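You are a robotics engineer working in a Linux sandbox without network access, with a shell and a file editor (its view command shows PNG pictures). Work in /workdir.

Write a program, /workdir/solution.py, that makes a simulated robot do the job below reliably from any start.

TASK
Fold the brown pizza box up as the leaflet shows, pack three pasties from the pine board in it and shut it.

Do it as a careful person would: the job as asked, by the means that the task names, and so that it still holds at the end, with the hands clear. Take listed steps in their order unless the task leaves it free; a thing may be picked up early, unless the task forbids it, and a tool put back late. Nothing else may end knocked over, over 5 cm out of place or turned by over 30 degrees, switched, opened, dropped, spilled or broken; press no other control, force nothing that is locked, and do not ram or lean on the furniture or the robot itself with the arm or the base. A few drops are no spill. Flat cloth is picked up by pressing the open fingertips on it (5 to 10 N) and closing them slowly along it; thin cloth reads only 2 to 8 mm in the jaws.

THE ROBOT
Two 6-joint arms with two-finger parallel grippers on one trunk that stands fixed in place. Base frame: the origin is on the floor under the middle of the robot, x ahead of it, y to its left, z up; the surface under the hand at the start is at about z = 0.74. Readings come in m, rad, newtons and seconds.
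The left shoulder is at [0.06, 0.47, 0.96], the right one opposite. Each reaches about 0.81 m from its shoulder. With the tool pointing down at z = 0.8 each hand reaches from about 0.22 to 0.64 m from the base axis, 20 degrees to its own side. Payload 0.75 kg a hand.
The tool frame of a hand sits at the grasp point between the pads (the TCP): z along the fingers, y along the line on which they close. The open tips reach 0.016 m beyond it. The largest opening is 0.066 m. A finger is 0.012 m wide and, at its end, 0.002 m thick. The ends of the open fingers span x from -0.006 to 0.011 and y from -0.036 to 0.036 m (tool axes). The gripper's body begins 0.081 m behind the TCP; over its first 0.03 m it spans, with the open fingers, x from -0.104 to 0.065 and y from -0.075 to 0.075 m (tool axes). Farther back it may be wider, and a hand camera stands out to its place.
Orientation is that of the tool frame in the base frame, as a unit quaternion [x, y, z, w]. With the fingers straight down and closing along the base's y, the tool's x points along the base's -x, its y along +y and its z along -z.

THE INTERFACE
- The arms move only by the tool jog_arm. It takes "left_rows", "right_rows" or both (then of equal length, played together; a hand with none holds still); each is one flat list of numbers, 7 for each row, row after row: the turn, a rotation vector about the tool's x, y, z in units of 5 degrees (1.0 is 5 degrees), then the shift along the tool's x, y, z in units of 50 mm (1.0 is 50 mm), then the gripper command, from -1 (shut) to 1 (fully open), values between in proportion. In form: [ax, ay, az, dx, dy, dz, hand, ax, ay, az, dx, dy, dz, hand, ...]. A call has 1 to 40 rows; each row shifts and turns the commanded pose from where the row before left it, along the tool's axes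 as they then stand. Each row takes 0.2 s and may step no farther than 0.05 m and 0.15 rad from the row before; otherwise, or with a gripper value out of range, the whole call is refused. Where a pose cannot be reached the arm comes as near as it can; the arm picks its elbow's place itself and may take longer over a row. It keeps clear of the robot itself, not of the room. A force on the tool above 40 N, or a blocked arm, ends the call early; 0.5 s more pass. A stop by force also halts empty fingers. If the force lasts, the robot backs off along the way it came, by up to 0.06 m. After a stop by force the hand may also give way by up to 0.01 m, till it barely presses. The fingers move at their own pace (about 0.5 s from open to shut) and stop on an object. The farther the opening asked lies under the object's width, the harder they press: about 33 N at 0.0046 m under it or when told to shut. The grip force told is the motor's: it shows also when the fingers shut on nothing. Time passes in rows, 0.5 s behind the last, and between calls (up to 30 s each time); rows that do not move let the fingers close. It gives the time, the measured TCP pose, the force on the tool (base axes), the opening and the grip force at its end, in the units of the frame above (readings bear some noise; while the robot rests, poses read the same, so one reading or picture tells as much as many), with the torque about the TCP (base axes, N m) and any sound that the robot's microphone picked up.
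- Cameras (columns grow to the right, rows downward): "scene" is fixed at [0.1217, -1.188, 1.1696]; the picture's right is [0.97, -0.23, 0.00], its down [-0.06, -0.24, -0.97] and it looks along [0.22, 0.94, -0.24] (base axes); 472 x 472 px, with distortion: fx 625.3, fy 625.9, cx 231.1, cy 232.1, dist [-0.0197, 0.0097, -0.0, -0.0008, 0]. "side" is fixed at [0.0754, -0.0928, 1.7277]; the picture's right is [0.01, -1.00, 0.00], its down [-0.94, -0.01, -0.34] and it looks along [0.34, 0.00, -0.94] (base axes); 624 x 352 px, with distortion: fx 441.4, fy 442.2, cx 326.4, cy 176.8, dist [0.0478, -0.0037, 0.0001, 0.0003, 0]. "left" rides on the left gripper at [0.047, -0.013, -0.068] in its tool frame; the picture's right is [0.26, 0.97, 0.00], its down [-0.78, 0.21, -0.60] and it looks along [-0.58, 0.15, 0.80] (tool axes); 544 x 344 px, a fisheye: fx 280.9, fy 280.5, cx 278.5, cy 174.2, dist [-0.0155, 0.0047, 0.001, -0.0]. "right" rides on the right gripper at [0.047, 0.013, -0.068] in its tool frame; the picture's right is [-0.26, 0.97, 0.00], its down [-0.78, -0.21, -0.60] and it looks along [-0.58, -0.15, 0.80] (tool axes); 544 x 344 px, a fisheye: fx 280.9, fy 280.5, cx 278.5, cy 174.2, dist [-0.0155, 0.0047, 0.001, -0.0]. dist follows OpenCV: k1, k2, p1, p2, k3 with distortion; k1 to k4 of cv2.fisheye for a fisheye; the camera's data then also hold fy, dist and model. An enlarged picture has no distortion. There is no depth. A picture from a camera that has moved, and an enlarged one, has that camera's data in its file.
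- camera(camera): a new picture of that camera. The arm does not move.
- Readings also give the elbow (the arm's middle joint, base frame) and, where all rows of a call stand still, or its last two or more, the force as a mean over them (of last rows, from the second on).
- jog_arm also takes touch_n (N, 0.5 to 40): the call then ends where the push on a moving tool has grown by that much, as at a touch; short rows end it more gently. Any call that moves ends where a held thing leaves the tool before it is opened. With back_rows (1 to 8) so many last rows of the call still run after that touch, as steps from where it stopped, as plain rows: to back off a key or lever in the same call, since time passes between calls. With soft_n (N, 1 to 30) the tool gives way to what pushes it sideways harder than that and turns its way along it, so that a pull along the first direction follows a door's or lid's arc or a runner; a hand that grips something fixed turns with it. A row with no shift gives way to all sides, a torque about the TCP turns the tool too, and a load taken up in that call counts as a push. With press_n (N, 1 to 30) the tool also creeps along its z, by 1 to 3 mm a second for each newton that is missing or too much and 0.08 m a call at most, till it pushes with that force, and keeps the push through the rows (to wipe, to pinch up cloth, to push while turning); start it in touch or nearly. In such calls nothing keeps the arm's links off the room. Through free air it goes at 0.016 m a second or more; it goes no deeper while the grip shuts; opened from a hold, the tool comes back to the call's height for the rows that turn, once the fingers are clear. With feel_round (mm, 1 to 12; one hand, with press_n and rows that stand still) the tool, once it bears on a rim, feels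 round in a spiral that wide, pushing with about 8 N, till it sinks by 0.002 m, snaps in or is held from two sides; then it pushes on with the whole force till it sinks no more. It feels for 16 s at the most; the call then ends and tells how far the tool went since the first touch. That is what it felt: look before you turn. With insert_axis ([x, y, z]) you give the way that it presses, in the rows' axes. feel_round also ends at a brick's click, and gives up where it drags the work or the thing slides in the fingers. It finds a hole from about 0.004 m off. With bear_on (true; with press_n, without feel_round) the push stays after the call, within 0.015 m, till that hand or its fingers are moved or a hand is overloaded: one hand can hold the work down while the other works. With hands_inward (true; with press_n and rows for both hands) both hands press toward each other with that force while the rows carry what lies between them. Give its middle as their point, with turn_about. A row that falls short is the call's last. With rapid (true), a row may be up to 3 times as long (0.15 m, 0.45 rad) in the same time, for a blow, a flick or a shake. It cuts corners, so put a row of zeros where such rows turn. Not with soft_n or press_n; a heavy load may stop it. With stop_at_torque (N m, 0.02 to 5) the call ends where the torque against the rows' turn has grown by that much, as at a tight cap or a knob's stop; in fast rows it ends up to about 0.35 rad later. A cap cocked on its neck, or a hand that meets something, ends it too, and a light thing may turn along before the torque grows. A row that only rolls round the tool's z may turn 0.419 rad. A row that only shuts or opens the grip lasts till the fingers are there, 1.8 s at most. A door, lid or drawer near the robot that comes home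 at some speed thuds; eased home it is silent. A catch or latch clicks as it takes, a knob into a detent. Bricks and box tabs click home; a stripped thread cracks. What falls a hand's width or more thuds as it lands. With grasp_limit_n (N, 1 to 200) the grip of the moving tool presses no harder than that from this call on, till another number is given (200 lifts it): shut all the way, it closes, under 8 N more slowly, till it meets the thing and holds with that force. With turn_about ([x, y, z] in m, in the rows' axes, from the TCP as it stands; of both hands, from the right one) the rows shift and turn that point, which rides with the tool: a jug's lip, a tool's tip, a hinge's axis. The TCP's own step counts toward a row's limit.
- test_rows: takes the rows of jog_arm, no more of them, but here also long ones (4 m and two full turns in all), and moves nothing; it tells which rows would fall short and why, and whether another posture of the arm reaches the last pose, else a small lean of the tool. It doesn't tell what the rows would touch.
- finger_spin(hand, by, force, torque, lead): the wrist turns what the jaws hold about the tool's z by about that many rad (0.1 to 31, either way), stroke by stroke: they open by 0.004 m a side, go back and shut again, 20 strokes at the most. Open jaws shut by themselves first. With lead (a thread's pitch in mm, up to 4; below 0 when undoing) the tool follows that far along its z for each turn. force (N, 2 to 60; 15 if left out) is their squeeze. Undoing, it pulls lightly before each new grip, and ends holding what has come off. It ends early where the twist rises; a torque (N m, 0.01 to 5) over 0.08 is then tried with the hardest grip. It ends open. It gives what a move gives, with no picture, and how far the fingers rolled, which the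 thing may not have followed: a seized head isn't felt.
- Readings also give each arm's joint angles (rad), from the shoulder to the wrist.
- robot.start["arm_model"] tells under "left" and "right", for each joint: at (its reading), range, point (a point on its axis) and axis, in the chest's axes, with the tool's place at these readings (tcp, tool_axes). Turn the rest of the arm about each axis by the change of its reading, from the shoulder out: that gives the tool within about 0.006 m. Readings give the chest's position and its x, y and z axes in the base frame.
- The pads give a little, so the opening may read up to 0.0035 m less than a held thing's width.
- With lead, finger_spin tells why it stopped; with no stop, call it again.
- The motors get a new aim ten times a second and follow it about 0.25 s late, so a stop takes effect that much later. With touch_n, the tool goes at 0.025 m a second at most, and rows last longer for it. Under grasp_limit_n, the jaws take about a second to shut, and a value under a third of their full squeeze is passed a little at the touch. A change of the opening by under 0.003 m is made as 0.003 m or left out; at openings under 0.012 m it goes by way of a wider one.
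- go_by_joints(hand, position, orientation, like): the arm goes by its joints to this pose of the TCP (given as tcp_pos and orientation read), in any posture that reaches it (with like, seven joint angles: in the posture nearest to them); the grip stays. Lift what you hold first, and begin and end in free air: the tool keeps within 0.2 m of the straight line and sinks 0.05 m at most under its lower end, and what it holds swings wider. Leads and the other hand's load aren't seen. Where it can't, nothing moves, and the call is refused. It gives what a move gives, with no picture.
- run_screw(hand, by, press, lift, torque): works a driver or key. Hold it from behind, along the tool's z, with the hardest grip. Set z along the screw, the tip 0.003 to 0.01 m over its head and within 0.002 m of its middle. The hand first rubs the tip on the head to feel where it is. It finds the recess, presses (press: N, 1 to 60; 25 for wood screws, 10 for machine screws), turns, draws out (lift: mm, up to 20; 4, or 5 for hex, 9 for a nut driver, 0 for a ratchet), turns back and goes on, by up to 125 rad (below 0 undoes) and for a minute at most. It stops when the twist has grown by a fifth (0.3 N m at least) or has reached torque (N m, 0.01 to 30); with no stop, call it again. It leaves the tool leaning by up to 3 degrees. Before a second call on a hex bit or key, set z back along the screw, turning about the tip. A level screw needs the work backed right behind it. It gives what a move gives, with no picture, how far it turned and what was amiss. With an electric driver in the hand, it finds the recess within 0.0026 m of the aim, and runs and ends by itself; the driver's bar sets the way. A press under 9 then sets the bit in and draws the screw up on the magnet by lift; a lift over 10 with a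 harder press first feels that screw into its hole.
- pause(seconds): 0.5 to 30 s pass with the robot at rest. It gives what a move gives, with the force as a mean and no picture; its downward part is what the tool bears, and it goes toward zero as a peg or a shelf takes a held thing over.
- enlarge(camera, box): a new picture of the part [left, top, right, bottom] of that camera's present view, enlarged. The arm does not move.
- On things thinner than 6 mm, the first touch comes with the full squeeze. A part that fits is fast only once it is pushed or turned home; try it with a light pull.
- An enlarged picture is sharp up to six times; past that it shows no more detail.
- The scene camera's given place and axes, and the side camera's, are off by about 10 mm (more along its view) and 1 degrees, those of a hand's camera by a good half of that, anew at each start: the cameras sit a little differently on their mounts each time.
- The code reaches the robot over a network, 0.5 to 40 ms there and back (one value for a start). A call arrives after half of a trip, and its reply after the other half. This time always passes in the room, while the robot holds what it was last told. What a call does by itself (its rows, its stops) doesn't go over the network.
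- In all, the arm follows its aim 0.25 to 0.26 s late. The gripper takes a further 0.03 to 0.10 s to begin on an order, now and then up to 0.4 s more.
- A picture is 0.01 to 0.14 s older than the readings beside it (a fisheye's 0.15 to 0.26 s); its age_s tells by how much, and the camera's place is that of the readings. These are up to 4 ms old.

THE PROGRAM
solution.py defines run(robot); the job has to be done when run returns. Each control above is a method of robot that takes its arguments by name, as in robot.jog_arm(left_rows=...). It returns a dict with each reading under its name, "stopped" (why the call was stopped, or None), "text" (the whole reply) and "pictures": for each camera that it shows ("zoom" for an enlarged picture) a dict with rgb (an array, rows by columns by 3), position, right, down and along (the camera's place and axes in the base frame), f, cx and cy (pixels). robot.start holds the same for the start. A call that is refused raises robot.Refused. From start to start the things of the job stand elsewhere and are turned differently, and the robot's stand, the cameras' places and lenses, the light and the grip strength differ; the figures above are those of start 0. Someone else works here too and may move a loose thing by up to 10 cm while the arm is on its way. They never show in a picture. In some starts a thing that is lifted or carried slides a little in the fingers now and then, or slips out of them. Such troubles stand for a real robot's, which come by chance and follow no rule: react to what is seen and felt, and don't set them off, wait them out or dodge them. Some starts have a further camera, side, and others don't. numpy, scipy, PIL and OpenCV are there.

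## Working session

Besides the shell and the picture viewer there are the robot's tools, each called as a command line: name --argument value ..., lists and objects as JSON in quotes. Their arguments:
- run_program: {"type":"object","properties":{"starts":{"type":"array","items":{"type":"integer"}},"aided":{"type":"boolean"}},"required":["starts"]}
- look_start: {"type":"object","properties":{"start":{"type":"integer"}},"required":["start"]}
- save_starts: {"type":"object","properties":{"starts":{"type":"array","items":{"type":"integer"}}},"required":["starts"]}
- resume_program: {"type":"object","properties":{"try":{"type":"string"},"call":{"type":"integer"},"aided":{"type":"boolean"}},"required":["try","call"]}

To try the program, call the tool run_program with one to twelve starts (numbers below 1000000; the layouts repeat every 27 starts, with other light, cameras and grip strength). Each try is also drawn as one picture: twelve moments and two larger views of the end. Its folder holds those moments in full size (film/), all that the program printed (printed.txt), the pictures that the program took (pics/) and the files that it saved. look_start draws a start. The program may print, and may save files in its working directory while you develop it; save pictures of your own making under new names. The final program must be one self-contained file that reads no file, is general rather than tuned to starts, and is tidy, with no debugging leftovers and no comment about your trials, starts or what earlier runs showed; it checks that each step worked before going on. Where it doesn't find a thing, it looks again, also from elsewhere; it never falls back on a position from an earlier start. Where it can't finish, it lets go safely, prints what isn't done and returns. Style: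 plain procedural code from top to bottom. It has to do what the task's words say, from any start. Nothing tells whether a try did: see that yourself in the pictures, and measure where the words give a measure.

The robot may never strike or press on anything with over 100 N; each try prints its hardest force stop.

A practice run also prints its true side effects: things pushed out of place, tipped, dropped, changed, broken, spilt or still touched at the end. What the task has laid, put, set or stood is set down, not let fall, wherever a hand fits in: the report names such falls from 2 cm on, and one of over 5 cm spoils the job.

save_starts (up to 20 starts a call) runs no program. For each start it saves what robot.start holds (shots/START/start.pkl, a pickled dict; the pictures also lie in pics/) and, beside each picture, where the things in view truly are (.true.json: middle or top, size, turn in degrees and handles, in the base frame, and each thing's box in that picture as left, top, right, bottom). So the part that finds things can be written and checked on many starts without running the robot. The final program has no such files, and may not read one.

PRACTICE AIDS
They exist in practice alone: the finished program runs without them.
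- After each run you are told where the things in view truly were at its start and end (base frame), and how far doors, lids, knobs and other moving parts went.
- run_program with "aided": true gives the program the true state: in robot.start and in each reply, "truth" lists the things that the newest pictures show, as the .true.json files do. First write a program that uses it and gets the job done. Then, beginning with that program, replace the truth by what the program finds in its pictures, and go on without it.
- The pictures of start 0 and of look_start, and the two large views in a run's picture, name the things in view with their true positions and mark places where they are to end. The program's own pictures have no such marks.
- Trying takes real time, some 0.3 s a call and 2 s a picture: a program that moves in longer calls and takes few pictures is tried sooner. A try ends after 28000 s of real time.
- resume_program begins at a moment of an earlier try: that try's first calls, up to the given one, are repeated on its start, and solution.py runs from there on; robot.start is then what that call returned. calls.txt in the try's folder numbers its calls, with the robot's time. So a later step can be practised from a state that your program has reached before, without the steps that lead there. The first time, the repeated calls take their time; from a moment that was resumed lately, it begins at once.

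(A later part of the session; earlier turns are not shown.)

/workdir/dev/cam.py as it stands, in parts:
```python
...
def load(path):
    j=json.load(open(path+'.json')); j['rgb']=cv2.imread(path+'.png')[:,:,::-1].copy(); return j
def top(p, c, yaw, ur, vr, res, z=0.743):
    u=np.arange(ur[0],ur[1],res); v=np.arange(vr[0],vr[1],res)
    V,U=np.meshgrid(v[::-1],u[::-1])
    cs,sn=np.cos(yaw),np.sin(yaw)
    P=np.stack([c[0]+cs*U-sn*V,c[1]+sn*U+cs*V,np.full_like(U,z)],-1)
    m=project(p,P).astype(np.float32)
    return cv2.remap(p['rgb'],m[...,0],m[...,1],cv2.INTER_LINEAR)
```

View /workdir/tops0.png

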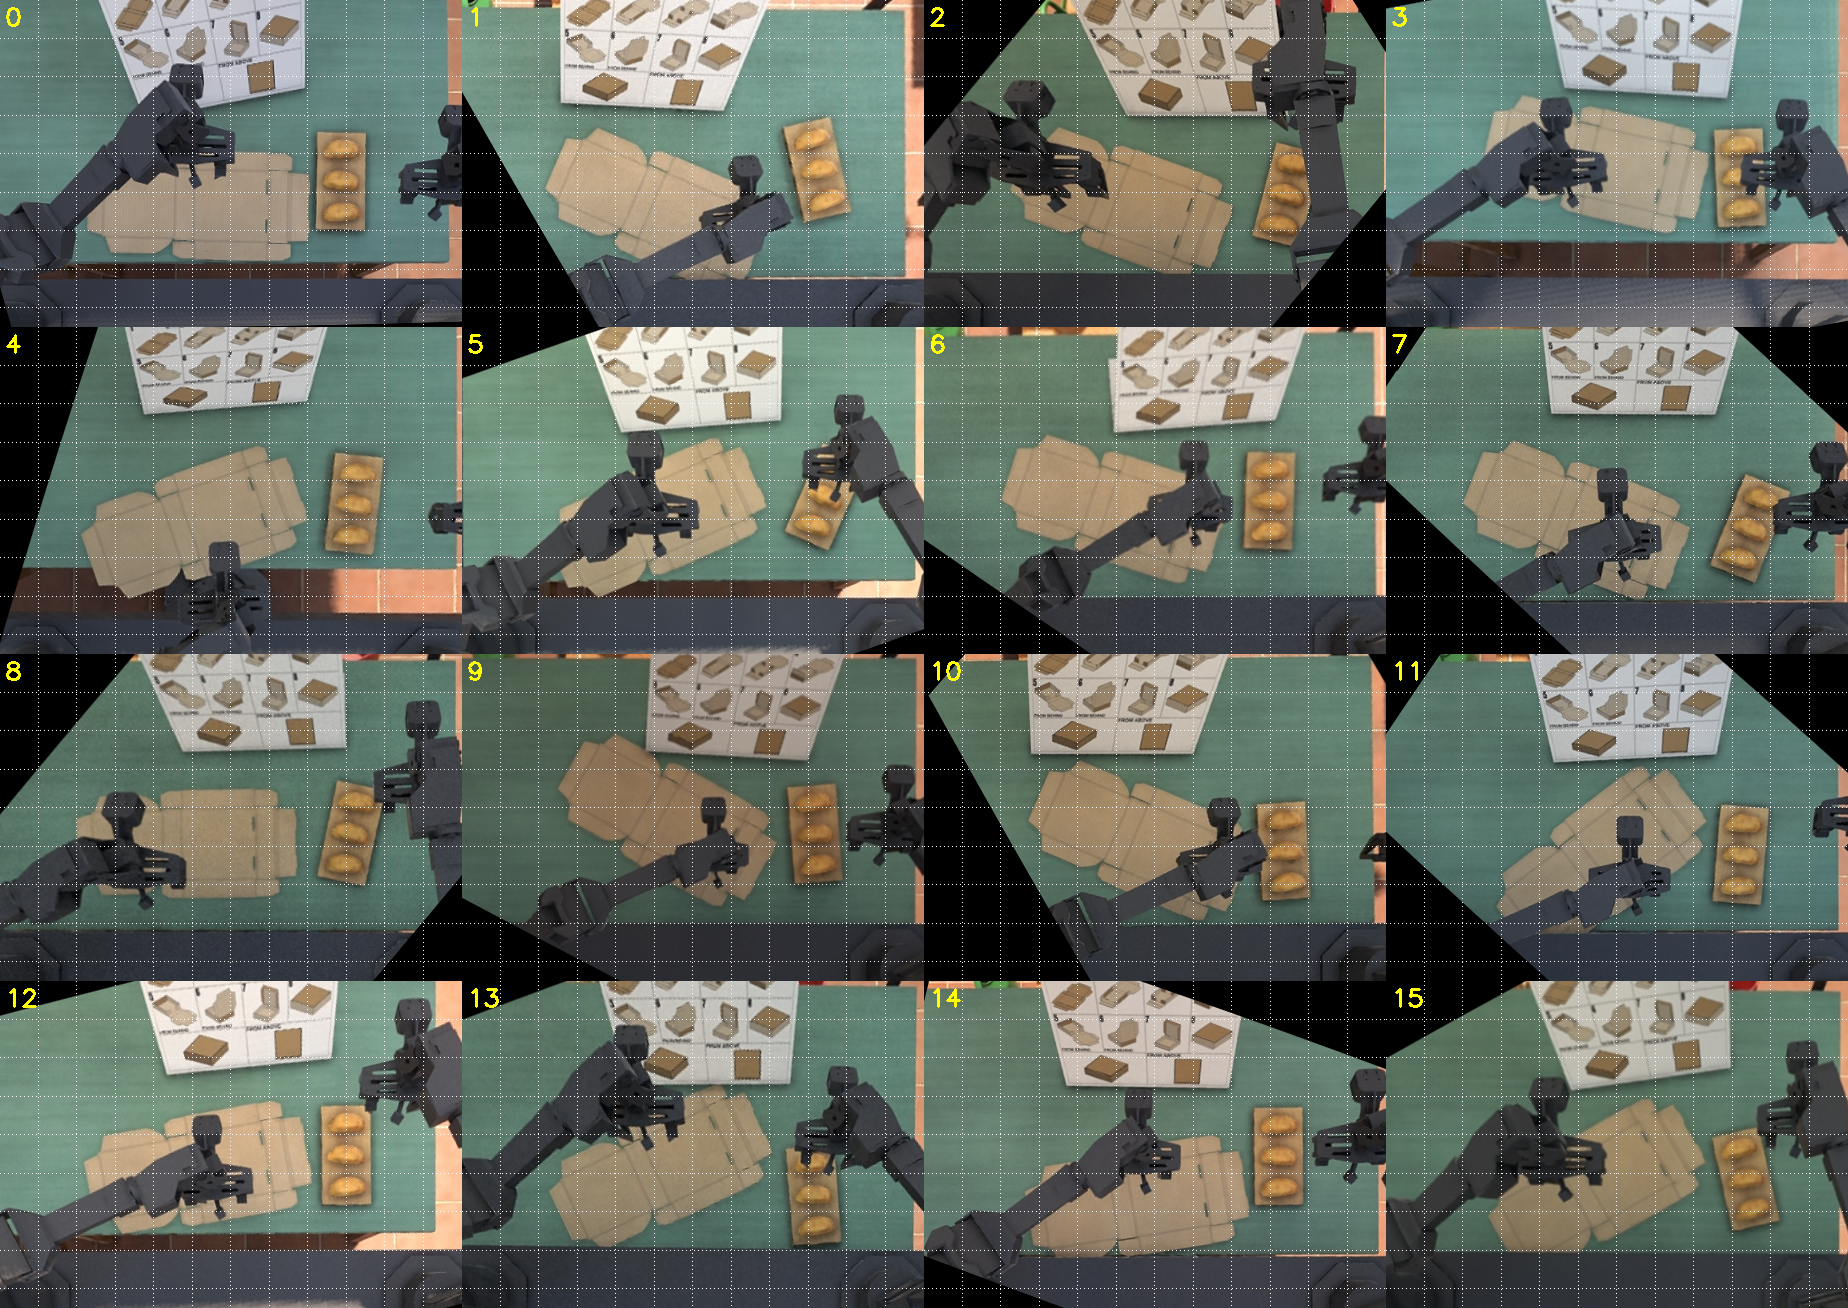

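```bash
cd /workdir; cat > solution.py <<'E'
import numpy as np, time, pickle, os
from scipy.spatial.transform import Rotation as Rot
def run(robot):
    print(os.getcwd(), os.listdir('.'), os.path.exists('/workdir/dev'))
    def show(r,tag):
        print(tag, 't',r['time_s'], r['stopped'], *[(h,r[h+'_tcp_pos'],r[h+'_orientation'],r[h+'_force'],r[h+'_width']) for h in ('left','right')], list(r['pictures']), round(time.time()-t0,1))
    t0=time.time()
    show(robot.start,'start')
    r=robot.jog_arm(left_rows=[0,0,0,0,0,0,1]); show(r,'zero'); print(r['text']); print(list(r))
    r=robot.jog_arm(left_rows=[0,0,0,0,0,0,1]); show(r,'zero')
    r=robot.jog_arm(left_rows=[0,0,0,0,0.9,0,1]*8); show(r,'y+0.36')
    r=robot.jog_arm(left_rows=[0,0,0,0,0,0,1]); show(r,'zero')
    r=robot.enlarge(camera='side', box=[130,20,420,260])
    r=robot.camera(camera='side'); show(r,'cam')
    r=robot.jog_arm(right_rows=[0,0,0,0,0,0.9,1]*3); show(r,'z-0.135')
    for i in range(3):
        r=robot.jog_arm(right_rows=[0,0,0,0,0,0,1]); show(r,'zero')
    for i in range(6):
        r=robot.jog_arm(right_rows=[0,0,0,0,0.04,0,1]); show(r,'y+2mm')
    for i in range(6):
        r=robot.jog_arm(right_rows=[0,0,0,0,-0.04,0,1]); show(r,'y-2mm')
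    for i in range(6):
        r=robot.jog_arm(right_rows=[0,0,0,0,0,-0.04,1]); show(r,'z+2mm')
    print(robot.test_rows(right_rows=[0,0,0,0,12,0,1])['text'])
    print(robot.test_rows(right_rows=[0,0,0,0,4,0,1]))
E
```

```text
(no output)
```

run_program --starts '[8]' --aided true

```text
start 8: the program crashed; ended at 4 s after 6 calls; force stops 0; side effects: none; picture: runs/004_start8/film.png
truly, at the start (base frame, m): brown pizza box middle [0.404, 0.031, 0.741], turned 1.0 degrees; pasty middle [0.43, -0.31, 0.764], turned -107.0 degrees; brown pizza box inside top [0.404, 0.033, 0.743], turned 1.0 degrees; pasty middle [0.508, -0.326, 0.764], turned -99.0 degrees; pasty middle [0.352, -0.294, 0.764], turned -96.0 degrees; brown pizza box left side middle [0.289, 0.029, 0.741], turned to 0.0 degrees (shut 90.0, open 0.0); brown pizza box left front ear middle [0.291, -0.093, 0.741], turned to -0.0 degrees (shut 90.0, open 0.0); brown pizza box left back ear middle [0.287, 0.149, 0.741], turned to 0.0 degrees (shut 90.0, open 0.0); pine board middle [0.43, -0.31, 0.746], turned -102.0 degrees; brown pizza box front wall middle [0.406, -0.09, 0.741], turned to -0.0 degrees (shut 90.0, open 0.0); brown pizza box back wall middle [0.402, 0.152, 0.741], turned to -0.0 degrees (shut 90.0, open 0.0); brown pizza box wall top middle [0.407, -0.117, 0.741], turned to -0.0 degrees (shut 90.0, open 0.0); brown pizza box inner wall middle [0.407, -0.144, 0.741], turned to 0.0 degrees (shut 90.0, open 0.0); brown pizza box right side middle [0.52, 0.033, 0.741], turned to 0.0 degrees (shut 90.0, open 0.0); brown pizza box left lid wing middle [0.294, 0.269, 0.741], turned to 0.0 degrees (shut 90.0, open 0.0); brown pizza box right front ear middle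 [0.522, -0.089, 0.741], turned to -0.0 degrees (shut 90.0, open 0.0)
truly, at the end (base frame, m): brown pizza box middle [0.404, 0.031, 0.741], turned 1.0 degrees; pasty middle [0.43, -0.31, 0.764], turned -107.0 degrees; brown pizza box inside top [0.404, 0.033, 0.743], turned 1.0 degrees; pasty middle [0.508, -0.326, 0.764], turned -99.0 degrees; pasty middle [0.352, -0.294, 0.764], turned -96.0 degrees; brown pizza box lid flap middle [0.398, 0.378, 0.741], turned to 0.0 degrees (shut 90.0, open 0.0); brown pizza box left lid wing middle [0.294, 0.269, 0.741], turned to 0.0 degrees (shut 90.0, open 0.0); pine board middle [0.43, -0.31, 0.746], turned -102.0 degrees; brown pizza box lid middle [0.4, 0.267, 0.741], turned to 0.0 degrees (shut 90.0, open 0.0); brown pizza box left back ear middle [0.287, 0.149, 0.741], turned to 0.0 degrees (shut 90.0, open 0.0); brown pizza box right lid wing middle [0.506, 0.272, 0.741], turned to 0.0 degrees (shut 90.0, open 0.0); brown pizza box back wall middle [0.402, 0.152, 0.741], turned to -0.0 degrees (shut 90.0, open 0.0); brown pizza box inner wall middle [0.407, -0.144, 0.741], turned to 0.0 degrees (shut 90.0, open 0.0); brown pizza box wall top middle [0.407, -0.117, 0.741], turned to -0.0 degrees (shut 90.0, open 0.0); brown pizza box right back ear middle [0.518, 0.153, 0.741], turned to 0.0 degrees (shut 90.0, open 0.0)
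truly, parts that move: brown pizza box left side turns from 90 (shut) to 0 (open) degrees: 0 at the start, 0 to 0 on the way, 0 at the end; brown pizza box left front ear turns from 90 (shut) to 0 (open) degrees: -0 at the start, -0 to -0 on the way, -0 at the end; brown pizza box left back ear turns from 90 (shut) to 0 (open) degrees: 0 at the start, 0 to 0 on the way, 0 at the end; brown pizza box front wall turns from 90 (shut) to 0 (open) degrees: -0 at the start, -0 to -0 on the way, -0 at the end; brown pizza box back wall turns from 90 (shut) to 0 (open) degrees: -0 at the start, -0 to -0 on the way, -0 at the end; brown pizza box wall top turns from 90 (shut) to 0 (open) degrees: -0 at the start, -0 to -0 on the way, -0 at the end; brown pizza box inner wall turns from 90 (shut) to 0 (open) degrees: 0 at the start, 0 to 0 on the way, 0 at the end; brown pizza box right side turns from 90 (shut) to 0 (open) degrees: 0 at the start, 0 to 0 on the way, 0 at the end
left_force: [-2.7, 4.1, -2.1]
left_mean force: [-1.78, 3.67, -2.07]
left_moment: [-0.14, -0.15, 0.01]
left_width: 0.0659
left_finger_force: 0.1
left_joint angles: [1.093, 0.515, 0.0, 0.908, 0.0, 1.74, 1.087]
left_elbow: [0.1521, 0.293, 1.192]
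right_tcp_pos: [0.4089, -0.4287, 1.0537]
right_orientation: [-0.001, 1.0, -0.002, -0.006]
right_force: [-1.2, -0.3, -1.8]
right_mean force: [-1.11, 0.12, -0.53]
right_moment: [0.06, -0.09, -0.02]
right_width: 0.0659
right_finger_force: 0.1
right_joint angles: [0.119, -0.019, 0.0, 1.614, -0.002, 1.559, 0.117]
right_elbow: [0.114, -0.4639, 1.2612]
left joints allow a turn about the tool's z of: [4.014, -1.92]
chest position: [0.0001, -0.0, 0.9599]
chest axes: [[1.0, 0.0, 0.0], [0.0, 1.0, 0.0], [0.0, 0.0, 1.0]]
['stopped', 'text', 'time_s', 'left_tcp_pos', 'left_orientation', 'left_force', 'left_mean force', 'left_moment', 'left_width', 'left_finger_force', 'left_joint angles', 'left_elbow', 'right_tcp_pos', 'right_orientation', 'right_force', 'right_mean force', 'right_moment', 'right_width', 'right_finger_force', 'right_joint angles', 'right_elbow', "left joints allow a turn about the tool's z of", 'chest position', 'chest axes', 'truth', 'pictures']
zero t 1.5 None ('left', [0.2862, 0.0328, 1.037], [0.003, 1.0, 0.009, -0.004], [-3.1, 3.2, -2.4], 0.0659) ('right', [0.4089, -0.4287, 1.0537], [-0.001, 1.0, -0.002, -0.006], [-1.5, -0.5, -1.4], 0.0659) [] 1.2
y+0.36 t 3.6 None ('left', [0.2899, 0.3909, 1.041], [0.002, 1.0, 0.002, -0.005], [4.6, -0.6, 0.9], 0.0659) ('right', [0.4089, -0.4285, 1.0538], [-0.001, 1.0, -0.002, -0.006], [-0.4, -0.1, -0.8], 0.0659) [] 2.9
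zero t 4.4 None ('left', [0.2888, 0.3921, 1.0405], [0.003, 1.0, 0.001, -0.006], [5.4, -1.6, 2.0], 0.0659) ('right', [0.409, -0.4285, 1.0538], [-0.001, 1.0, -0.002, -0.006], [-0.7, -0.3, -0.3], 0.0659) [] 3.5
Traceback (most recent call last):
  File "solution.py", line 14, in run
    r=robot.camera(camera='side'); show(r,'cam')
                                   ~~~~^^^^^^^^^
  File "solution.py", line 6, in show
    print(tag, 't',r['time_s'], r['stopped'], *[(h,r[h+'_tcp_pos'],r[h+'_orientation'],r[h+'_force'],r[h+'_width']) for h in ('left','right')], list(r['pictures']), round(time.time()-t0,1))
                   ~^^^^^^^^^^
KeyError: 'time_s'
```

```bash
cd /workdir; head -c 900 runs/004_start8/printed.txt; sed -i "s/r=robot.camera(camera='side'); show(r,'cam')/r=robot.camera(camera='side'); print(list(r), r['text'])/" solution.py
```

```text
/workdir/runs/004_start8 ['.link', 'solution.py', 'printed.txt', 'pics'] True
start t 0.0 None ('left', [0.2864, 0.0324, 1.0368], [0.003, 1.0, 0.008, -0.003], [-0.5, 0.2, 0.0], 0.0659) ('right', [0.4088, -0.4282, 1.0537], [-0.001, 1.0, -0.001, -0.006], [0.2, 0.3, 0.0], 0.0659) ['scene', 'right', 'left', 'side'] 0.0
zero t 0.8 None ('left', [0.2861, 0.0329, 1.0369], [0.003, 1.0, 0.009, -0.004], [-2.7, 4.1, -2.1], 0.0659) ('right', [0.4089, -0.4287, 1.0537], [-0.001, 1.0, -0.002, -0.006], [-1.2, -0.3, -1.8], 0.0659) [] 0.6
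time_s: 0.8
left_tcp_pos: [0.2861, 0.0329, 1.0369]
left_orientation: [0.003, 1.0, 0.009, -0.004]
left_force: [-2.7, 4.1, -2.1]
left_mean force: [-1.78, 3.67, -2.07]
left_moment: [-0.14, -0.15, 0.01]
left_width: 0.0659
left_finger_force: 0.1
left_joint angles: [1.093, 0.515, 0.0, 0.908, 0.0, 1.74, 1.087]
left_elbow: [0.1521, 0.293, 1.192]
right_tcp_pos: [0.4089, -0.4287, 
```

run_program --starts '[8]' --aided true

```text
start 8: the program ran to its end; ended at 21 s after 30 calls; force stops 0; side effects: none; picture: runs/005_start8/film.png
truly, at the start (base frame, m): brown pizza box middle [0.404, 0.031, 0.741], turned 1.0 degrees; pasty middle [0.43, -0.31, 0.764], turned -107.0 degrees; brown pizza box inside top [0.404, 0.033, 0.743], turned 1.0 degrees; pasty middle [0.508, -0.326, 0.764], turned -99.0 degrees; pasty middle [0.352, -0.294, 0.764], turned -96.0 degrees; brown pizza box left side middle [0.289, 0.029, 0.741], turned to 0.0 degrees (shut 90.0, open 0.0); brown pizza box left front ear middle [0.291, -0.093, 0.741], turned to -0.0 degrees (shut 90.0, open 0.0); brown pizza box left back ear middle [0.287, 0.149, 0.741], turned to 0.0 degrees (shut 90.0, open 0.0); pine board middle [0.43, -0.31, 0.746], turned -102.0 degrees; brown pizza box front wall middle [0.406, -0.09, 0.741], turned to -0.0 degrees (shut 90.0, open 0.0); brown pizza box back wall middle [0.402, 0.152, 0.741], turned to -0.0 degrees (shut 90.0, open 0.0); brown pizza box wall top middle [0.407, -0.117, 0.741], turned to -0.0 degrees (shut 90.0, open 0.0); brown pizza box inner wall middle [0.407, -0.144, 0.741], turned to 0.0 degrees (shut 90.0, open 0.0); brown pizza box right side middle [0.52, 0.033, 0.741], turned to 0.0 degrees (shut 90.0, open 0.0);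 brown pizza box left lid wing middle [0.294, 0.269, 0.741], turned to 0.0 degrees (shut 90.0, open 0.0); brown pizza box right front ear middle [0.522, -0.089, 0.741], turned to -0.0 degrees (shut 90.0, open 0.0)
truly, at the end (base frame, m): brown pizza box middle [0.404, 0.031, 0.741], turned 1.0 degrees; pasty middle [0.43, -0.31, 0.764], turned -107.0 degrees; brown pizza box inside top [0.404, 0.033, 0.743], turned 1.0 degrees; pasty middle [0.508, -0.326, 0.764], turned -99.0 degrees; pasty middle [0.352, -0.294, 0.764], turned -96.0 degrees; pine board middle [0.43, -0.31, 0.746], turned -102.0 degrees; brown pizza box lid flap middle [0.398, 0.378, 0.741], turned to 0.0 degrees (shut 90.0, open 0.0); brown pizza box left lid wing middle [0.294, 0.269, 0.741], turned to 0.0 degrees (shut 90.0, open 0.0); brown pizza box inner wall middle [0.407, -0.144, 0.741], turned to 0.0 degrees (shut 90.0, open 0.0); brown pizza box lid middle [0.4, 0.267, 0.741], turned to 0.0 degrees (shut 90.0, open 0.0); brown pizza box wall top middle [0.407, -0.117, 0.741], turned to -0.0 degrees (shut 90.0, open 0.0); brown pizza box left back ear middle [0.287, 0.149, 0.741], turned to 0.0 degrees (shut 90.0, open 0.0); brown pizza box front wall middle [0.406, -0.09, 0.741], turned to -0.0 degrees (shut 90.0, open 0.0); brown pizza box right lid wing middle [0.506, 0.272, 0.741], turned to 0.0 degrees (shut 90.0, open 0.0); brown pizza box left front ear middle [0.291, -0.093, 0.741], turned to -0.0 degrees (shut 90.0, open 0.0); brown pizza box back wall middle [0.402, 0.152, 0.741], turned to -0.0 degrees (shut 90.0, open 0.0)
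truly, parts that move: brown pizza box left side turns from 90 (shut) to 0 (open) degrees: 0 at the start, 0 to 0 on the way, 0 at the end; brown pizza box left front ear turns from 90 (shut) to 0 (open) degrees: -0 at the start, -0 to -0 on the way, -0 at the end; brown pizza box left back ear turns from 90 (shut) to 0 (open) degrees: 0 at the start, 0 to 0 on the way, 0 at the end; brown pizza box front wall turns from 90 (shut) to 0 (open) degrees: -0 at the start, -0 to -0 on the way, -0 at the end; brown pizza box back wall turns from 90 (shut) to 0 (open) degrees: -0 at the start, -0 to -0 on the way, -0 at the end; brown pizza box wall top turns from 90 (shut) to 0 (open) degrees: -0 at the start, -0 to -0 on the way, -0 at the end; brown pizza box inner wall turns from 90 (shut) to 0 (open) degrees: 0 at the start, 0 to 0 on the way, 0 at the end; brown pizza box right side turns from 90 (shut) to 0 (open) degrees: 0 at the start, 0 to 0 on the way, 0 at the end
6, 0.764], 'size': [0.094, 0.046, 0.024], 'yaw': -99.0, 'tilt': 0, 'foot_top_z': [0.752, 0.775]}, {'name': 'pasty', 'centre': [0.352, -0.294, 0.764], 'size': [0.094, 0.046, 0.024], 'yaw': -96.0, 'tilt': 0, 'foot_top_z': [0.752, 0.775]}, {'name': 'pine board', 'centre': [0.43, -0.31, 0.746], 'size': [0.125, 0.25, 0.012], 'yaw': -102.0, 'tilt': 0, 'foot_top_z': [0.74, 0.752]}, {'name': 'brown pizza box lid flap', 'centre': [0.398, 0.378, 0.741], 'handles': [[0.398, 0.391, 0.741]], 'moves': 'turns', 'axis': [1.0, 0.02, 0.0], 'pivot': [0.398, 0.359, 0.741], 'now': 0.0, 'shut_open': [90.0, 0.0]}, {'name': 'brown pizza box left lid wing', 'centre': [0.294, 0.269, 0.741], 'handles': [[0.281, 0.279, 0.741]], 'moves': 'turns', 'axis': [-0.02, 1.0, 0.0], 'pivot': [0.313, 0.266, 0.741], 'now': 0.0, 'shut_open': [90.0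, 0.0]}, {'name': 'brown pizza box inner wall', 'centre': [0.407, -0.144, 0.741], 'handles': [[0.408, -0.16, 0.741]], 'moves': 'turns', 'axis': [-1.0, -0.02, 0.0], 'pivot': [0.407, -0.12, 0.741], 'now': 0.0, 'shut_open': [90.0, 0.0]}, {'name': 'brown pizza box lid', 'centre': [0.4, 0.267, 0.741], 'moves': 'turns', 'axis': [1.0, 0.02, 0.0], 'pivot': [0.402, 0.176, 0.741], 'now': 0.0, 'shut_open': [90.0, 0.0]}, {'name': 'brown pizza box wall top', 'centre': [0.407, -0.117, 0.741], 'moves': 'turns', 'axis': [-1.0, -0.02, 0.0], 'pivot': [0.407, -0.113, 0.741], 'now': -0.0, 'shut_open': [90.0, 0.0]}, {'name': 'brown pizza box left back ear', 'centre': [0.287, 0.149, 0.741], 'handles': [[0.296, 0.17, 0.741]], 'moves': 'turns', 'axis': [1.0, 0.02, 0.0], 'pivot': [0.286, 0.122, 0.741], 'now': 0.0, 'shut_open': [90.0, 0.0]}, {'name': 'brown pizza box front wall', 'centre': [0.406, -0.09, 0.741], 'moves': 'turns', 'axis': [-1.0, -0.02, 0.0], 'pivot': [0.406, -0.065, 0.741], 'now': -0.0, 'shut_open': [90.0, 0.0]}, {'name': 'brown pizza box right lid wing', 'centre': [0.506, 0.272, 0.741], 'handles': [[0.519, 0.284, 0.741]], 'moves': 'turns', 'axis': [0.02, -1.0, 0.0], 'pivot': [0.487, 0.269, 0.741], 'now': 0.0, 'shut_open': [90.0, 0.0]}, {'name': 'brown pizza box left front ear', 'centre': [0.291, -0.093, 0.741], 'handles': [[0.301, -0.116, 0.741]], 'moves': 'turns', 'axis': [-1.0, -0.02, 0.0], 'pivot': [0.29, -0.064, 0.741], 'now': -0.0, 'shut_open': [90.0, 0.0]}, {'name': 'brown pizza box back wall', 'centre': [0.402, 0.152, 0.741], 'moves': 'turns', 'axis': [1.0, 0.02, 0.0], 'pivot': [0.403, 0.128, 0.741], 'now': -0.0, 'shut_open': [90.0, 0.0]}], 'pictures': {}}
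```

```bash
cd /workdir; grep -E "^(z|y|\[|row|Row|the|The)" runs/005_start8/printed.txt | sed -e "s/('left'[^)]*)//" | cut -c1-170 | tail -n 28; tail -n 4 runs/005_start8/printed.txt | cut -c1-500; ls runs/005_start8/pics; python3 - <<'E'
import sys; sys.path.insert(0,'dev')
from cam import *
p=load('runs/005_start8/pics/001_zoom')
im=top(p,(0.404,0.031),np.radians(1.0),(-0.17,0.17),(-0.25,0.42),0.0004)
im=np.clip(im*1.6,0,255).astype(np.uint8)
cv2.imwrite('t.png',im[:,:,::-1])
E
```

```text
zero t 0.8 None  ('right', [0.4089, -0.4287, 1.0537], [-0.001, 1.0, -0.002, -0.006], [-1.2, -0.3, -1.8], 0.0659) [] 0.8
['stopped', 'text', 'time_s', 'left_tcp_pos', 'left_orientation', 'left_force', 'left_mean force', 'left_moment', 'left_width', 'left_finger_force', 'left_joint angles', 
zero t 1.5 None  ('right', [0.4089, -0.4287, 1.0537], [-0.001, 1.0, -0.002, -0.006], [-1.5, -0.5, -1.4], 0.0659) [] 1.5
y+0.36 t 3.6 None  ('right', [0.4089, -0.4285, 1.0538], [-0.001, 1.0, -0.002, -0.006], [-0.4, -0.1, -0.8], 0.0659) [] 3.5
zero t 4.5 None  ('right', [0.409, -0.4285, 1.0538], [-0.001, 1.0, -0.002, -0.006], [-1.4, -0.2, -0.6], 0.0659) [] 4.3
['stopped', 'text', 'taken', 'truth', 'pictures'] taken
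z-0.135 t 5.7 None  ('right', [0.4094, -0.4275, 0.9238], [0.0, 1.0, -0.001, -0.001], [1.2, -0.1, 2.4], 0.0659) [] 6.7
zero t 6.4 None  ('right', [0.4091, -0.4277, 0.923], [0.0, 1.0, -0.001, -0.001], [1.2, 0.1, 2.4], 0.0659) [] 7.8
zero t 7.2 None  ('right', [0.409, -0.4277, 0.9228], [0.0, 1.0, -0.001, -0.001], [0.9, -1.0, 2.9], 0.0659) [] 8.6
zero t 7.9 None  ('right', [0.409, -0.4277, 0.9225], [0.0, 1.0, -0.001, -0.001], [1.2, 1.1, 1.9], 0.0659) [] 9.2
y+2mm t 8.6 None  ('right', [0.4091, -0.4261, 0.9218], [-0.001, 1.0, -0.002, -0.002], [0.2, 0.4, 2.3], 0.0659) [] 10.0
y+2mm t 9.3 None  ('right', [0.4085, -0.4243, 0.9217], [-0.001, 1.0, -0.002, -0.002], [0.7, 0.3, 2.2], 0.0659) [] 10.8
y+2mm t 10.1 None  ('right', [0.4085, -0.4233, 0.9216], [-0.001, 1.0, -0.002, -0.002], [-0.2, -0.3, 2.3], 0.0659) [] 11.5
y+2mm t 10.8 None  ('right', [0.4079, -0.421, 0.9215], [0.0, 1.0, -0.002, -0.003], [-1.0, -1.3, 1.9], 0.0659) [] 12.2
y+2mm t 11.6 None  ('right', [0.4078, -0.4192, 0.921], [0.0, 1.0, -0.002, -0.003], [-2.4, -0.1, 0.8], 0.0659) [] 13.3
y+2mm t 12.3 None  ('right', [0.4071, -0.4171, 0.9208], [-0.001, 1.0, -0.002, -0.003], [-2.1, -0.6, 0.5], 0.0659) [] 14.0
y-2mm t 13.0 None  ('right', [0.4071, -0.4171, 0.9206], [-0.001, 1.0, -0.002, -0.003], [-2.6, 0.1, -0.4], 0.0659) [] 14.8
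y-2mm t 13.8 None  ('right', [0.4076, -0.4186, 0.9207], [0.0, 1.0, -0.002, -0.003], [-0.8, 0.0, 0.4], 0.0659) [] 15.5
y-2mm t 14.5 None  ('right', [0.408, -0.4213, 0.9205], [0.0, 1.0, -0.002, -0.003], [-0.3, 0.2, 0.1], 0.0659) [] 16.2
y-2mm t 15.2 None  ('right', [0.4082, -0.423, 0.9204], [0.0, 1.0, -0.002, -0.003], [1.8, 0.3, 0.5], 0.0659) [] 17.0
y-2mm t 16.0 None  ('right', [0.4083, -0.4247, 0.9204], [-0.001, 1.0, -0.002, -0.003], [1.2, 0.3, 1.0], 0.0659) [] 17.7
y-2mm t 16.7 None  ('right', [0.4084, -0.4266, 0.9205], [0.0, 1.0, -0.002, -0.003], [1.5, 0.7, 1.5], 0.0659) [] 18.7
z+2mm t 17.4 None  ('right', [0.4078, -0.4273, 0.9203], [0.0, 1.0, -0.002, -0.005], [0.7, 0.5, -1.2], 0.0659) [] 19.5
z+2mm t 18.2 None  ('right', [0.4068, -0.4275, 0.9206], [-0.001, 1.0, -0.002, -0.009], [0.5, 0.0, -1.5], 0.0659) [] 20.2
z+2mm t 18.9 None  ('right', [0.4056, -0.4281, 0.9205], [-0.001, 1.0, -0.002, -0.011], [0.2, 1.3, -3.4], 0.0659) [] 20.9
z+2mm t 19.6 None  ('right', [0.4047, -0.4284, 0.9212], [-0.001, 1.0, -0.002, -0.014], [-1.0, -0.1, -2.3], 0.0659) [] 21.7
z+2mm t 20.4 None  ('right', [0.405, -0.4284, 0.9225], [0.0, 1.0, -0.002, -0.015], [-0.2, -0.1, -4.4], 0.0659) [] 22.4
z+2mm t 21.1 None  ('right', [0.4048, -0.4283, 0.9239], [0.0, 1.0, -0.002, -0.016], [0.3, 0.0, -3.6], 0.0659) [] 23.2
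z+2mm t 20.4 None ('left', [0.2878, 0.3923, 1.0402], [0.003, 1.0, 0.0, -0.006], [1.9, -0.2, 0.5], 0.0659) ('right', [0.405, -0.4284, 0.9225], [0.0, 1.0, -0.002, -0.015], [-0.2, -0.1, -4.4], 0.0659) [] 22.4
z+2mm t 21.1 None ('left', [0.2878, 0.3923, 1.0402], [0.003, 1.0, 0.0, -0.006], [2.4, -0.5, -0.1], 0.0659) ('right', [0.4048, -0.4283, 0.9239], [0.0, 1.0, -0.002, -0.016], [0.3, 0.0, -3.6], 0.0659) [] 23.2
right hand would fall short: row 1 (row 1: the arm is stretched; short by 0.178 m and 0.0 rad; no clear posture reaches the last pose from here)
{'stopped': None, 'text': 'every row is in reach', 'every row is in reach': '', 'truth': [{'name': 'brown pizza box', 'centre': [0.404, 0.031, 0.741], 'size': [0.183, 0.193, 0.003], 'yaw': 1.0, 'tilt': 0, 'foot_top_z': [0.74, 0.743]}, {'name': 'pasty', 'centre': [0.43, -0.31, 0.764], 'size': [0.094, 0.046, 0.024], 'yaw': -107.0, 'tilt': 0, 'foot_top_z': [0.752, 0.775]}, {'name': 'brown pizza box inside', 'top': [0.404, 0.033, 0.743], 'size': [0.156, 0.156], 'yaw': 1.0}, {'name': 'pasty', 'centre
000_left.json
000_left.png
000_right.json
000_right.png
000_scene.json
000_scene.png
000_side.json
000_side.png
005_zoom.json
005_zoom.png
006_side.json
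006_side.pngTraceback (most recent call last):
  File "<stdin>", line 3, in <module>
  File "/workdir/dev/cam.py", line 18, in load
    j=json.load(open(path+'.json')); j['rgb']=cv2.imread(path+'.png')[:,:,::-1].copy(); return j
                ~~~~^^^^^^^^^^^^^^
FileNotFoundError: [Errno 2] No such file or directory: 'runs/005_start8/pics/001_zoom.json'
```

View /workdir/t.png

```text
The path /workdir/t.png does not exist. Please provide a valid path.
```

```bash
cd /workdir; python3 - <<'E'
import sys; sys.path.insert(0,'dev')
from cam import *
p=load('runs/005_start8/pics/005_zoom')
im=top(p,(0.404,0.031),np.radians(1.0),(-0.17,0.17),(-0.25,0.42),0.0004)
im=np.clip(im*1.6,0,255).astype(np.uint8)
cv2.imwrite('t.png',im[:,:,::-1])
E
```

```text
(no output)
```

View /workdir/t.png

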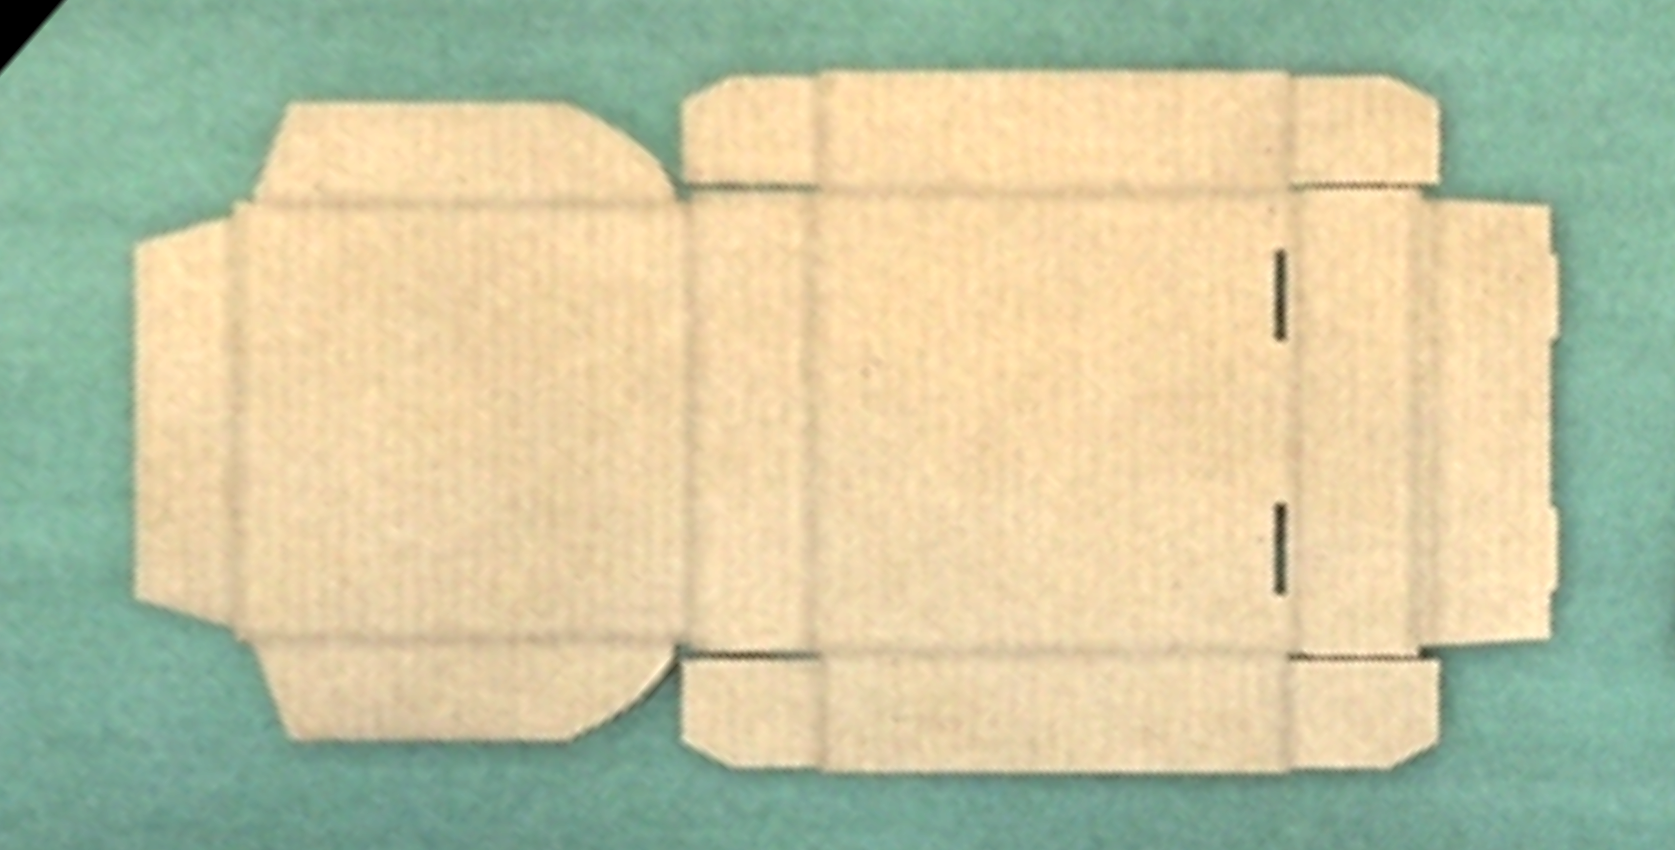

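```bash
cd /workdir; cat > dev/geo.py <<'E'
import json,glob,numpy as np,collections
from scipy.optimize import least_squares
S=[]
for s in range(27):
    T={}
    for f in glob.glob(f'shots/{s}/pics/*.true.json')+glob.glob(f'shots/{s+27}/pics/*.true.json'):
        for t in json.load(open(f))['things']:
            if 'pizza' in t['name']:
                n=t['name'][16:] or 'base'
                for k in('centre','pivot','top'):
                    if k in t: T[n,k]=t[k][:2]
                if 'handles' in t: T[n,'h']=t['handles'][0][:2]
                if n=='base': yaw=t['yaw']
    S.append((T,yaw))
keys=sorted({k for T,_ in S for k in T})
def res(x):
    L=dict(zip(keys,x[:2*len(keys)].reshape(-1,2))); P=x[2*len(keys):].reshape(-1,3); r=[]
    for (T,y),p in zip(S,P):
        R=np.array([[np.cos(p[2]),-np.sin(p[2])],[np.sin(p[2]),np.cos(p[2])]])
        for k,v in T.items(): r+=list(p[:2]+R@L[k]-v)
    r+=list(L['base','centre']*10)+[10*(L['back wall','pivot'][0]-L['front wall','pivot'][0]),10*(L['left side','pivot'][1]-L['right side','pivot'][1])]
    return np.array(r)
x0=np.r_[np.zeros(2*len(keys)),np.array([[*T['base','centre'],np.radians(y)] for T,y in S]).ravel()]
o=least_squares(res,x0)
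for k,v in zip(keys,o.x[:2*len(keys)].reshape(-1,2)): print(k,np.round(v*1000,1),sum(k in T for T,_ in S))
print(np.std(o.fun))
np.save('dev/true_poses.npy',o.x[2*len(keys):].reshape(-1,3))
E
python3 dev/geo.py
```

```text
('back wall', 'centre') [-1.000e-01  1.208e+02] 27
('back wall', 'pivot') [-0.  96.7] 27
('base', 'centre') [ 0. -0.] 27
('front wall', 'centre') [   0.  -120.8] 26
('front wall', 'pivot') [ -0.  -96.4] 26
('inner wall', 'centre') [ 1.00e-01 -1.75e+02] 23
('inner wall', 'h') [ 1.000e-01 -1.906e+02] 23
('inner wall', 'pivot') [-1.000e-01 -1.513e+02] 23
('inside', 'top') [-0.   1.8] 27
('left back ear', 'centre') [-115.5  120.3] 27
('left back ear', 'h') [-105.9  140.8] 27
('left back ear', 'pivot') [-116.3   93.3] 27
('left front ear', 'centre') [-115.4 -122.4] 26
('left front ear', 'h') [-105.9 -145.2] 26
('left front ear', 'pivot') [-116.2  -93.2] 26
('left lid wing', 'centre') [-106.1  239.6] 15
('left lid wing', 'h') [-119.1  250.4] 15
('left lid wing', 'pivot') [-87.  236.4] 15
('left side', 'centre') [-1.156e+02  1.000e-01] 27
('left side', 'pivot') [-91.5   0.1] 27
('lid', 'centre') [ -0.  236.4] 13
('lid', 'pivot') [  0.  144.8] 13
('right back ear', 'centre') [115.4 120.4] 22
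('right back ear', 'h') [111.2 140.8] 22
('right back ear', 'pivot') [116.4  93.3] 22
('right front ear', 'centre') [ 115.4 -122.3] 19
('right front ear', 'h') [ 111.3 -145. ] 19
('right front ear', 'pivot') [116.2 -93.1] 19
('right lid wing', 'centre') [105.9 239.5] 1
('right lid wing', 'h') [118.7 250.6] 1
('right lid wing', 'pivot') [ 87.1 236.3] 1
('right side', 'centre') [115.6   0.2] 26
('right side', 'pivot') [91.5  0.2] 26
('wall top', 'centre') [-1.00e-01 -1.48e+02] 26
('wall top', 'pivot') [   0.  -144.4] 26
0.0002701024276356225
```

```bash
cd /workdir; cat > dev/x.py <<'E'
# experiment helpers
import numpy as np, time, pickle, os
from scipy.spatial.transform import Rotation as Rot
S={}
H=('left','right')
def init(robot):
    S['robot']=robot; S['r']=robot.start; S['log']=[]
    S['cmd']={h:meas(h) for h in H}
    S['grip']={h:float(np.clip(robot.start[h+'_width']/0.033-1,-1,1)) for h in H}
    if os.path.exists('/workdir/dev/resume.pkl') and robot.start['time_s']>0:
        for e in pickle.load(open('/workdir/dev/resume.pkl','rb')):
            if abs(e['r']['time_s']-robot.start['time_s'])<0.11:
                S['cmd']=dict(e['cmd']); S['grip']=dict(e['grip']); print('cmd restored')
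def meas(h):
    r=S['r']; return np.array(r[h+'_tcp_pos']),Rot.from_quat(r[h+'_orientation']).as_matrix()
def frame(z,y):
    z=np.array(z,float); z/=np.linalg.norm(z); y=np.array(y,float); y-=z*(y@z); y/=np.linalg.norm(y)
    return np.column_stack([np.cross(y,z),y,z])
def go(left=None,right=None,v=0.03,w=0.12,hold=0,**kw):
    """each hand: list of (pos,R,grip); waypoints are synchronised"""
    W={h:p for h,p in (('left',left),('right',right)) if p}
    n=max(len(p) for p in W.values())
    rows={h:[] for h in W}; cur={h:S['cmd'][h] for h in W}; g={h:S['grip'][h] for h in W}; poses={h:[] for h in W}
    for i in range(n):
        tg={}
        for h,p in W.items():
            a=p[min(i,len(p)-1)]
            tg[h]=(cur[h][0] if a[0] is None else np.array(a[0],float),cur[h][1] if a[1] is None else a[1],g[h] if len(a)<3 or a[2] is None else a[2])
        k=max(1,*[int(np.ceil(max(np.linalg.norm(tg[h][0]-cur[h][0])/v,Rot.from_matrix(cur[h][1].T@tg[h][1]).magnitude()/w)-1e-9)) for h in W])
        for h in W:
            p,R=cur[h]; rv=Rot.from_matrix(R.T@tg[h][1]).as_rotvec()/k; d=(tg[h][0]-p)/k
            for j in range(k):
                rows[h].append([*(rv/np.radians(5)),*(R.T@d/0.05),g[h]+(tg[h][2]-g[h])*(j+1)/k])
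                p=p+d; R=R@Rot.from_rotvec(rv).as_matrix(); poses[h].append((p,R))
            cur[h]=(p,R); g[h]=tg[h][2]
    for h in W:
        rows[h]+=[[0]*6+[g[h]]]*hold; poses[h]+=[cur[h]]*hold
    N=len(next(iter(rows.values())))
    for a in range(0,N,40):
        r=S['robot'].jog_arm(**{h+'_rows':[float(x) for q in rows[h][a:a+40] for x in q] for h in W},**kw)
        S['r']=r
        for h in W: S['cmd'][h]=poses[h][min(a+40,N)-1]; S['grip'][h]=rows[h][min(a+40,N)-1][6]
        S['log'].append(dict(r={k:x for k,x in r.items() if k!='pictures'},cmd=dict(S['cmd']),grip=dict(S['grip'])))
        pickle.dump(S['log'],open('log.pkl','wb'))
        extra=[l for l in r['text'].split('\n') if not l.startswith(('left_','right_','chest','time_s','left joints allow','right joints allow'))]
        if extra: print('  !!',extra)
        if r['stopped']:
            for h in W: S['cmd'][h]=meas(h)
            break
    return r
def show(tag,hands=H,parts=()):
    r=S['r']; o=f"{tag} t={r['time_s']}"
    for h in hands:
        p,R=meas(h); c,Rc=S['cmd'][h]
        o+=f" | {h[0]} p{np.round(p*1000).astype(int)} e{np.round((p-c)*1000,1)} a{np.degrees(Rot.from_matrix(R@Rc.T).magnitude()):.1f} F{r[h+'_force']} w{r[h+'_width']*1000:.1f}"
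    T=truth()
    for n in parts:
        if n=='base' and n in T: o+=f" | base{T[n]['centre']} {T[n]['yaw']} tilt{T[n]['tilt']}"
        elif n in T: o+=f" | {n}={T[n]['now']}"
    print(o)
def truth():
    return {(t['name'][16:] or 'base') if 'pizza' in t['name'] else t['name']:t for t in S['r'].get('truth',[])}
def pic(c):
    r=S['robot'].camera(camera=c); S['r']=dict(S['r'],truth=r.get('truth',[])); return r['pictures'][c]
def proj(p,P):
    q=np.array([p['right'],p['down'],p['along']])@(np.array(P)-p['position']); return np.array([p['cx']+p['f']*q[0]/q[2],p['cy']+p['f']*q[1]/q[2]]),q[2]
def zoom(c,P,size):
    p=S.setdefault('cams',pickle.load(open('/workdir/dev/cams.pkl','rb')) if 'pictures' not in S['robot'].start or c not in S['robot'].start['pictures'] else S['robot'].start['pictures'])[c]
    (x,y),d=proj(p,P); h,w=p['rgb'].shape[:2]; s=size/2*p['f']/d; sx=s*w/h
    x=np.clip(x,sx,w-sx); y=np.clip(y,s,h-s)
    r=S['robot'].enlarge(camera=c,box=[int(max(0,x-sx)),int(max(0,y-s)),int(min(w,x+sx)),int(min(h,y+s))]); S['r']=dict(S['r'],truth=r.get('truth',[]))
    return r['pictures']['zoom']
E
cat > solution.py <<'E'
exec(open('/workdir/dev/x.py').read())
def run(robot):
    init(robot)
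    c=robot.start['pictures']['scene']['position']
    P=np.array([0.36,-0.42,0.99]); d=P-c; d[2]=0; d/=np.linalg.norm(d)
    R1=frame([0,0,-1],d)
    go(left=[((0.29,0.39,1.04),None)],right=[(P,R1,1)],hold=2); show('a')
    zoom('scene',P+[0,0,0.07],0.27); zoom('scene',P+[0,0,0.02],0.09)
    R2=frame([0,0,-1],[-d[1],d[0],0])
    go(right=[(P,R2,1)],hold=2); show('b')
    zoom('scene',P+[0,0,0.07],0.27); zoom('scene',P+[0,0,0.02],0.1); pic('right')
    go(right=[(P,R2,-1)],hold=4); show('c')
    zoom('scene',P+[0,0,0.07],0.27); zoom('scene',P+[0,0,0.02],0.09); pic('right')
E
cat > dev/mont.py <<'E'
import sys,glob,cv2,numpy as np
def mont(files,cols,out='t.png',h=None,gain=1.0):
    ims=[cv2.imread(f) for f in files]
    h=h or max(i.shape[0] for i in ims)
    ims=[cv2.resize(i,(int(i.shape[1]*h/i.shape[0]),h),interpolation=cv2.INTER_AREA if i.shape[0]>h else cv2.INTER_CUBIC) for i in ims]
    for i,f in zip(ims,files):
        i[:]=(255*(i/255.)**(1/gain)).astype(np.uint8); cv2.putText(i,f.split('/')[-1][:-4],(4,16),0,0.5,(0,255,255),1)
    rows=[np.hstack(ims[i:i+cols]) for i in range(0,len(ims),cols)]
    W=max(r.shape[1] for r in rows)
    cv2.imwrite(out,np.vstack([np.pad(r,((0,0),(0,W-r.shape[1]),(0,0))) for r in rows]))
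if __name__=='__main__':
    run=sorted(glob.glob('runs/%s*'%sys.argv[1]))[-1] if sys.argv[1]!='last' else sorted(glob.glob('runs/*'))[-1]
    fs=[f for f in sorted(glob.glob(run+'/pics/*%s.png'%sys.argv[2])) if '/000_' not in f]
    if len(sys.argv)>6: fs=eval('fs[%s]'%sys.argv[6])
    mont(fs,int(sys.argv[3]),h=int(sys.argv[4]) if len(sys.argv)>4 else None,gain=float(sys.argv[5]) if len(sys.argv)>5 else 1.3)
E
```

```text
(no output)
```

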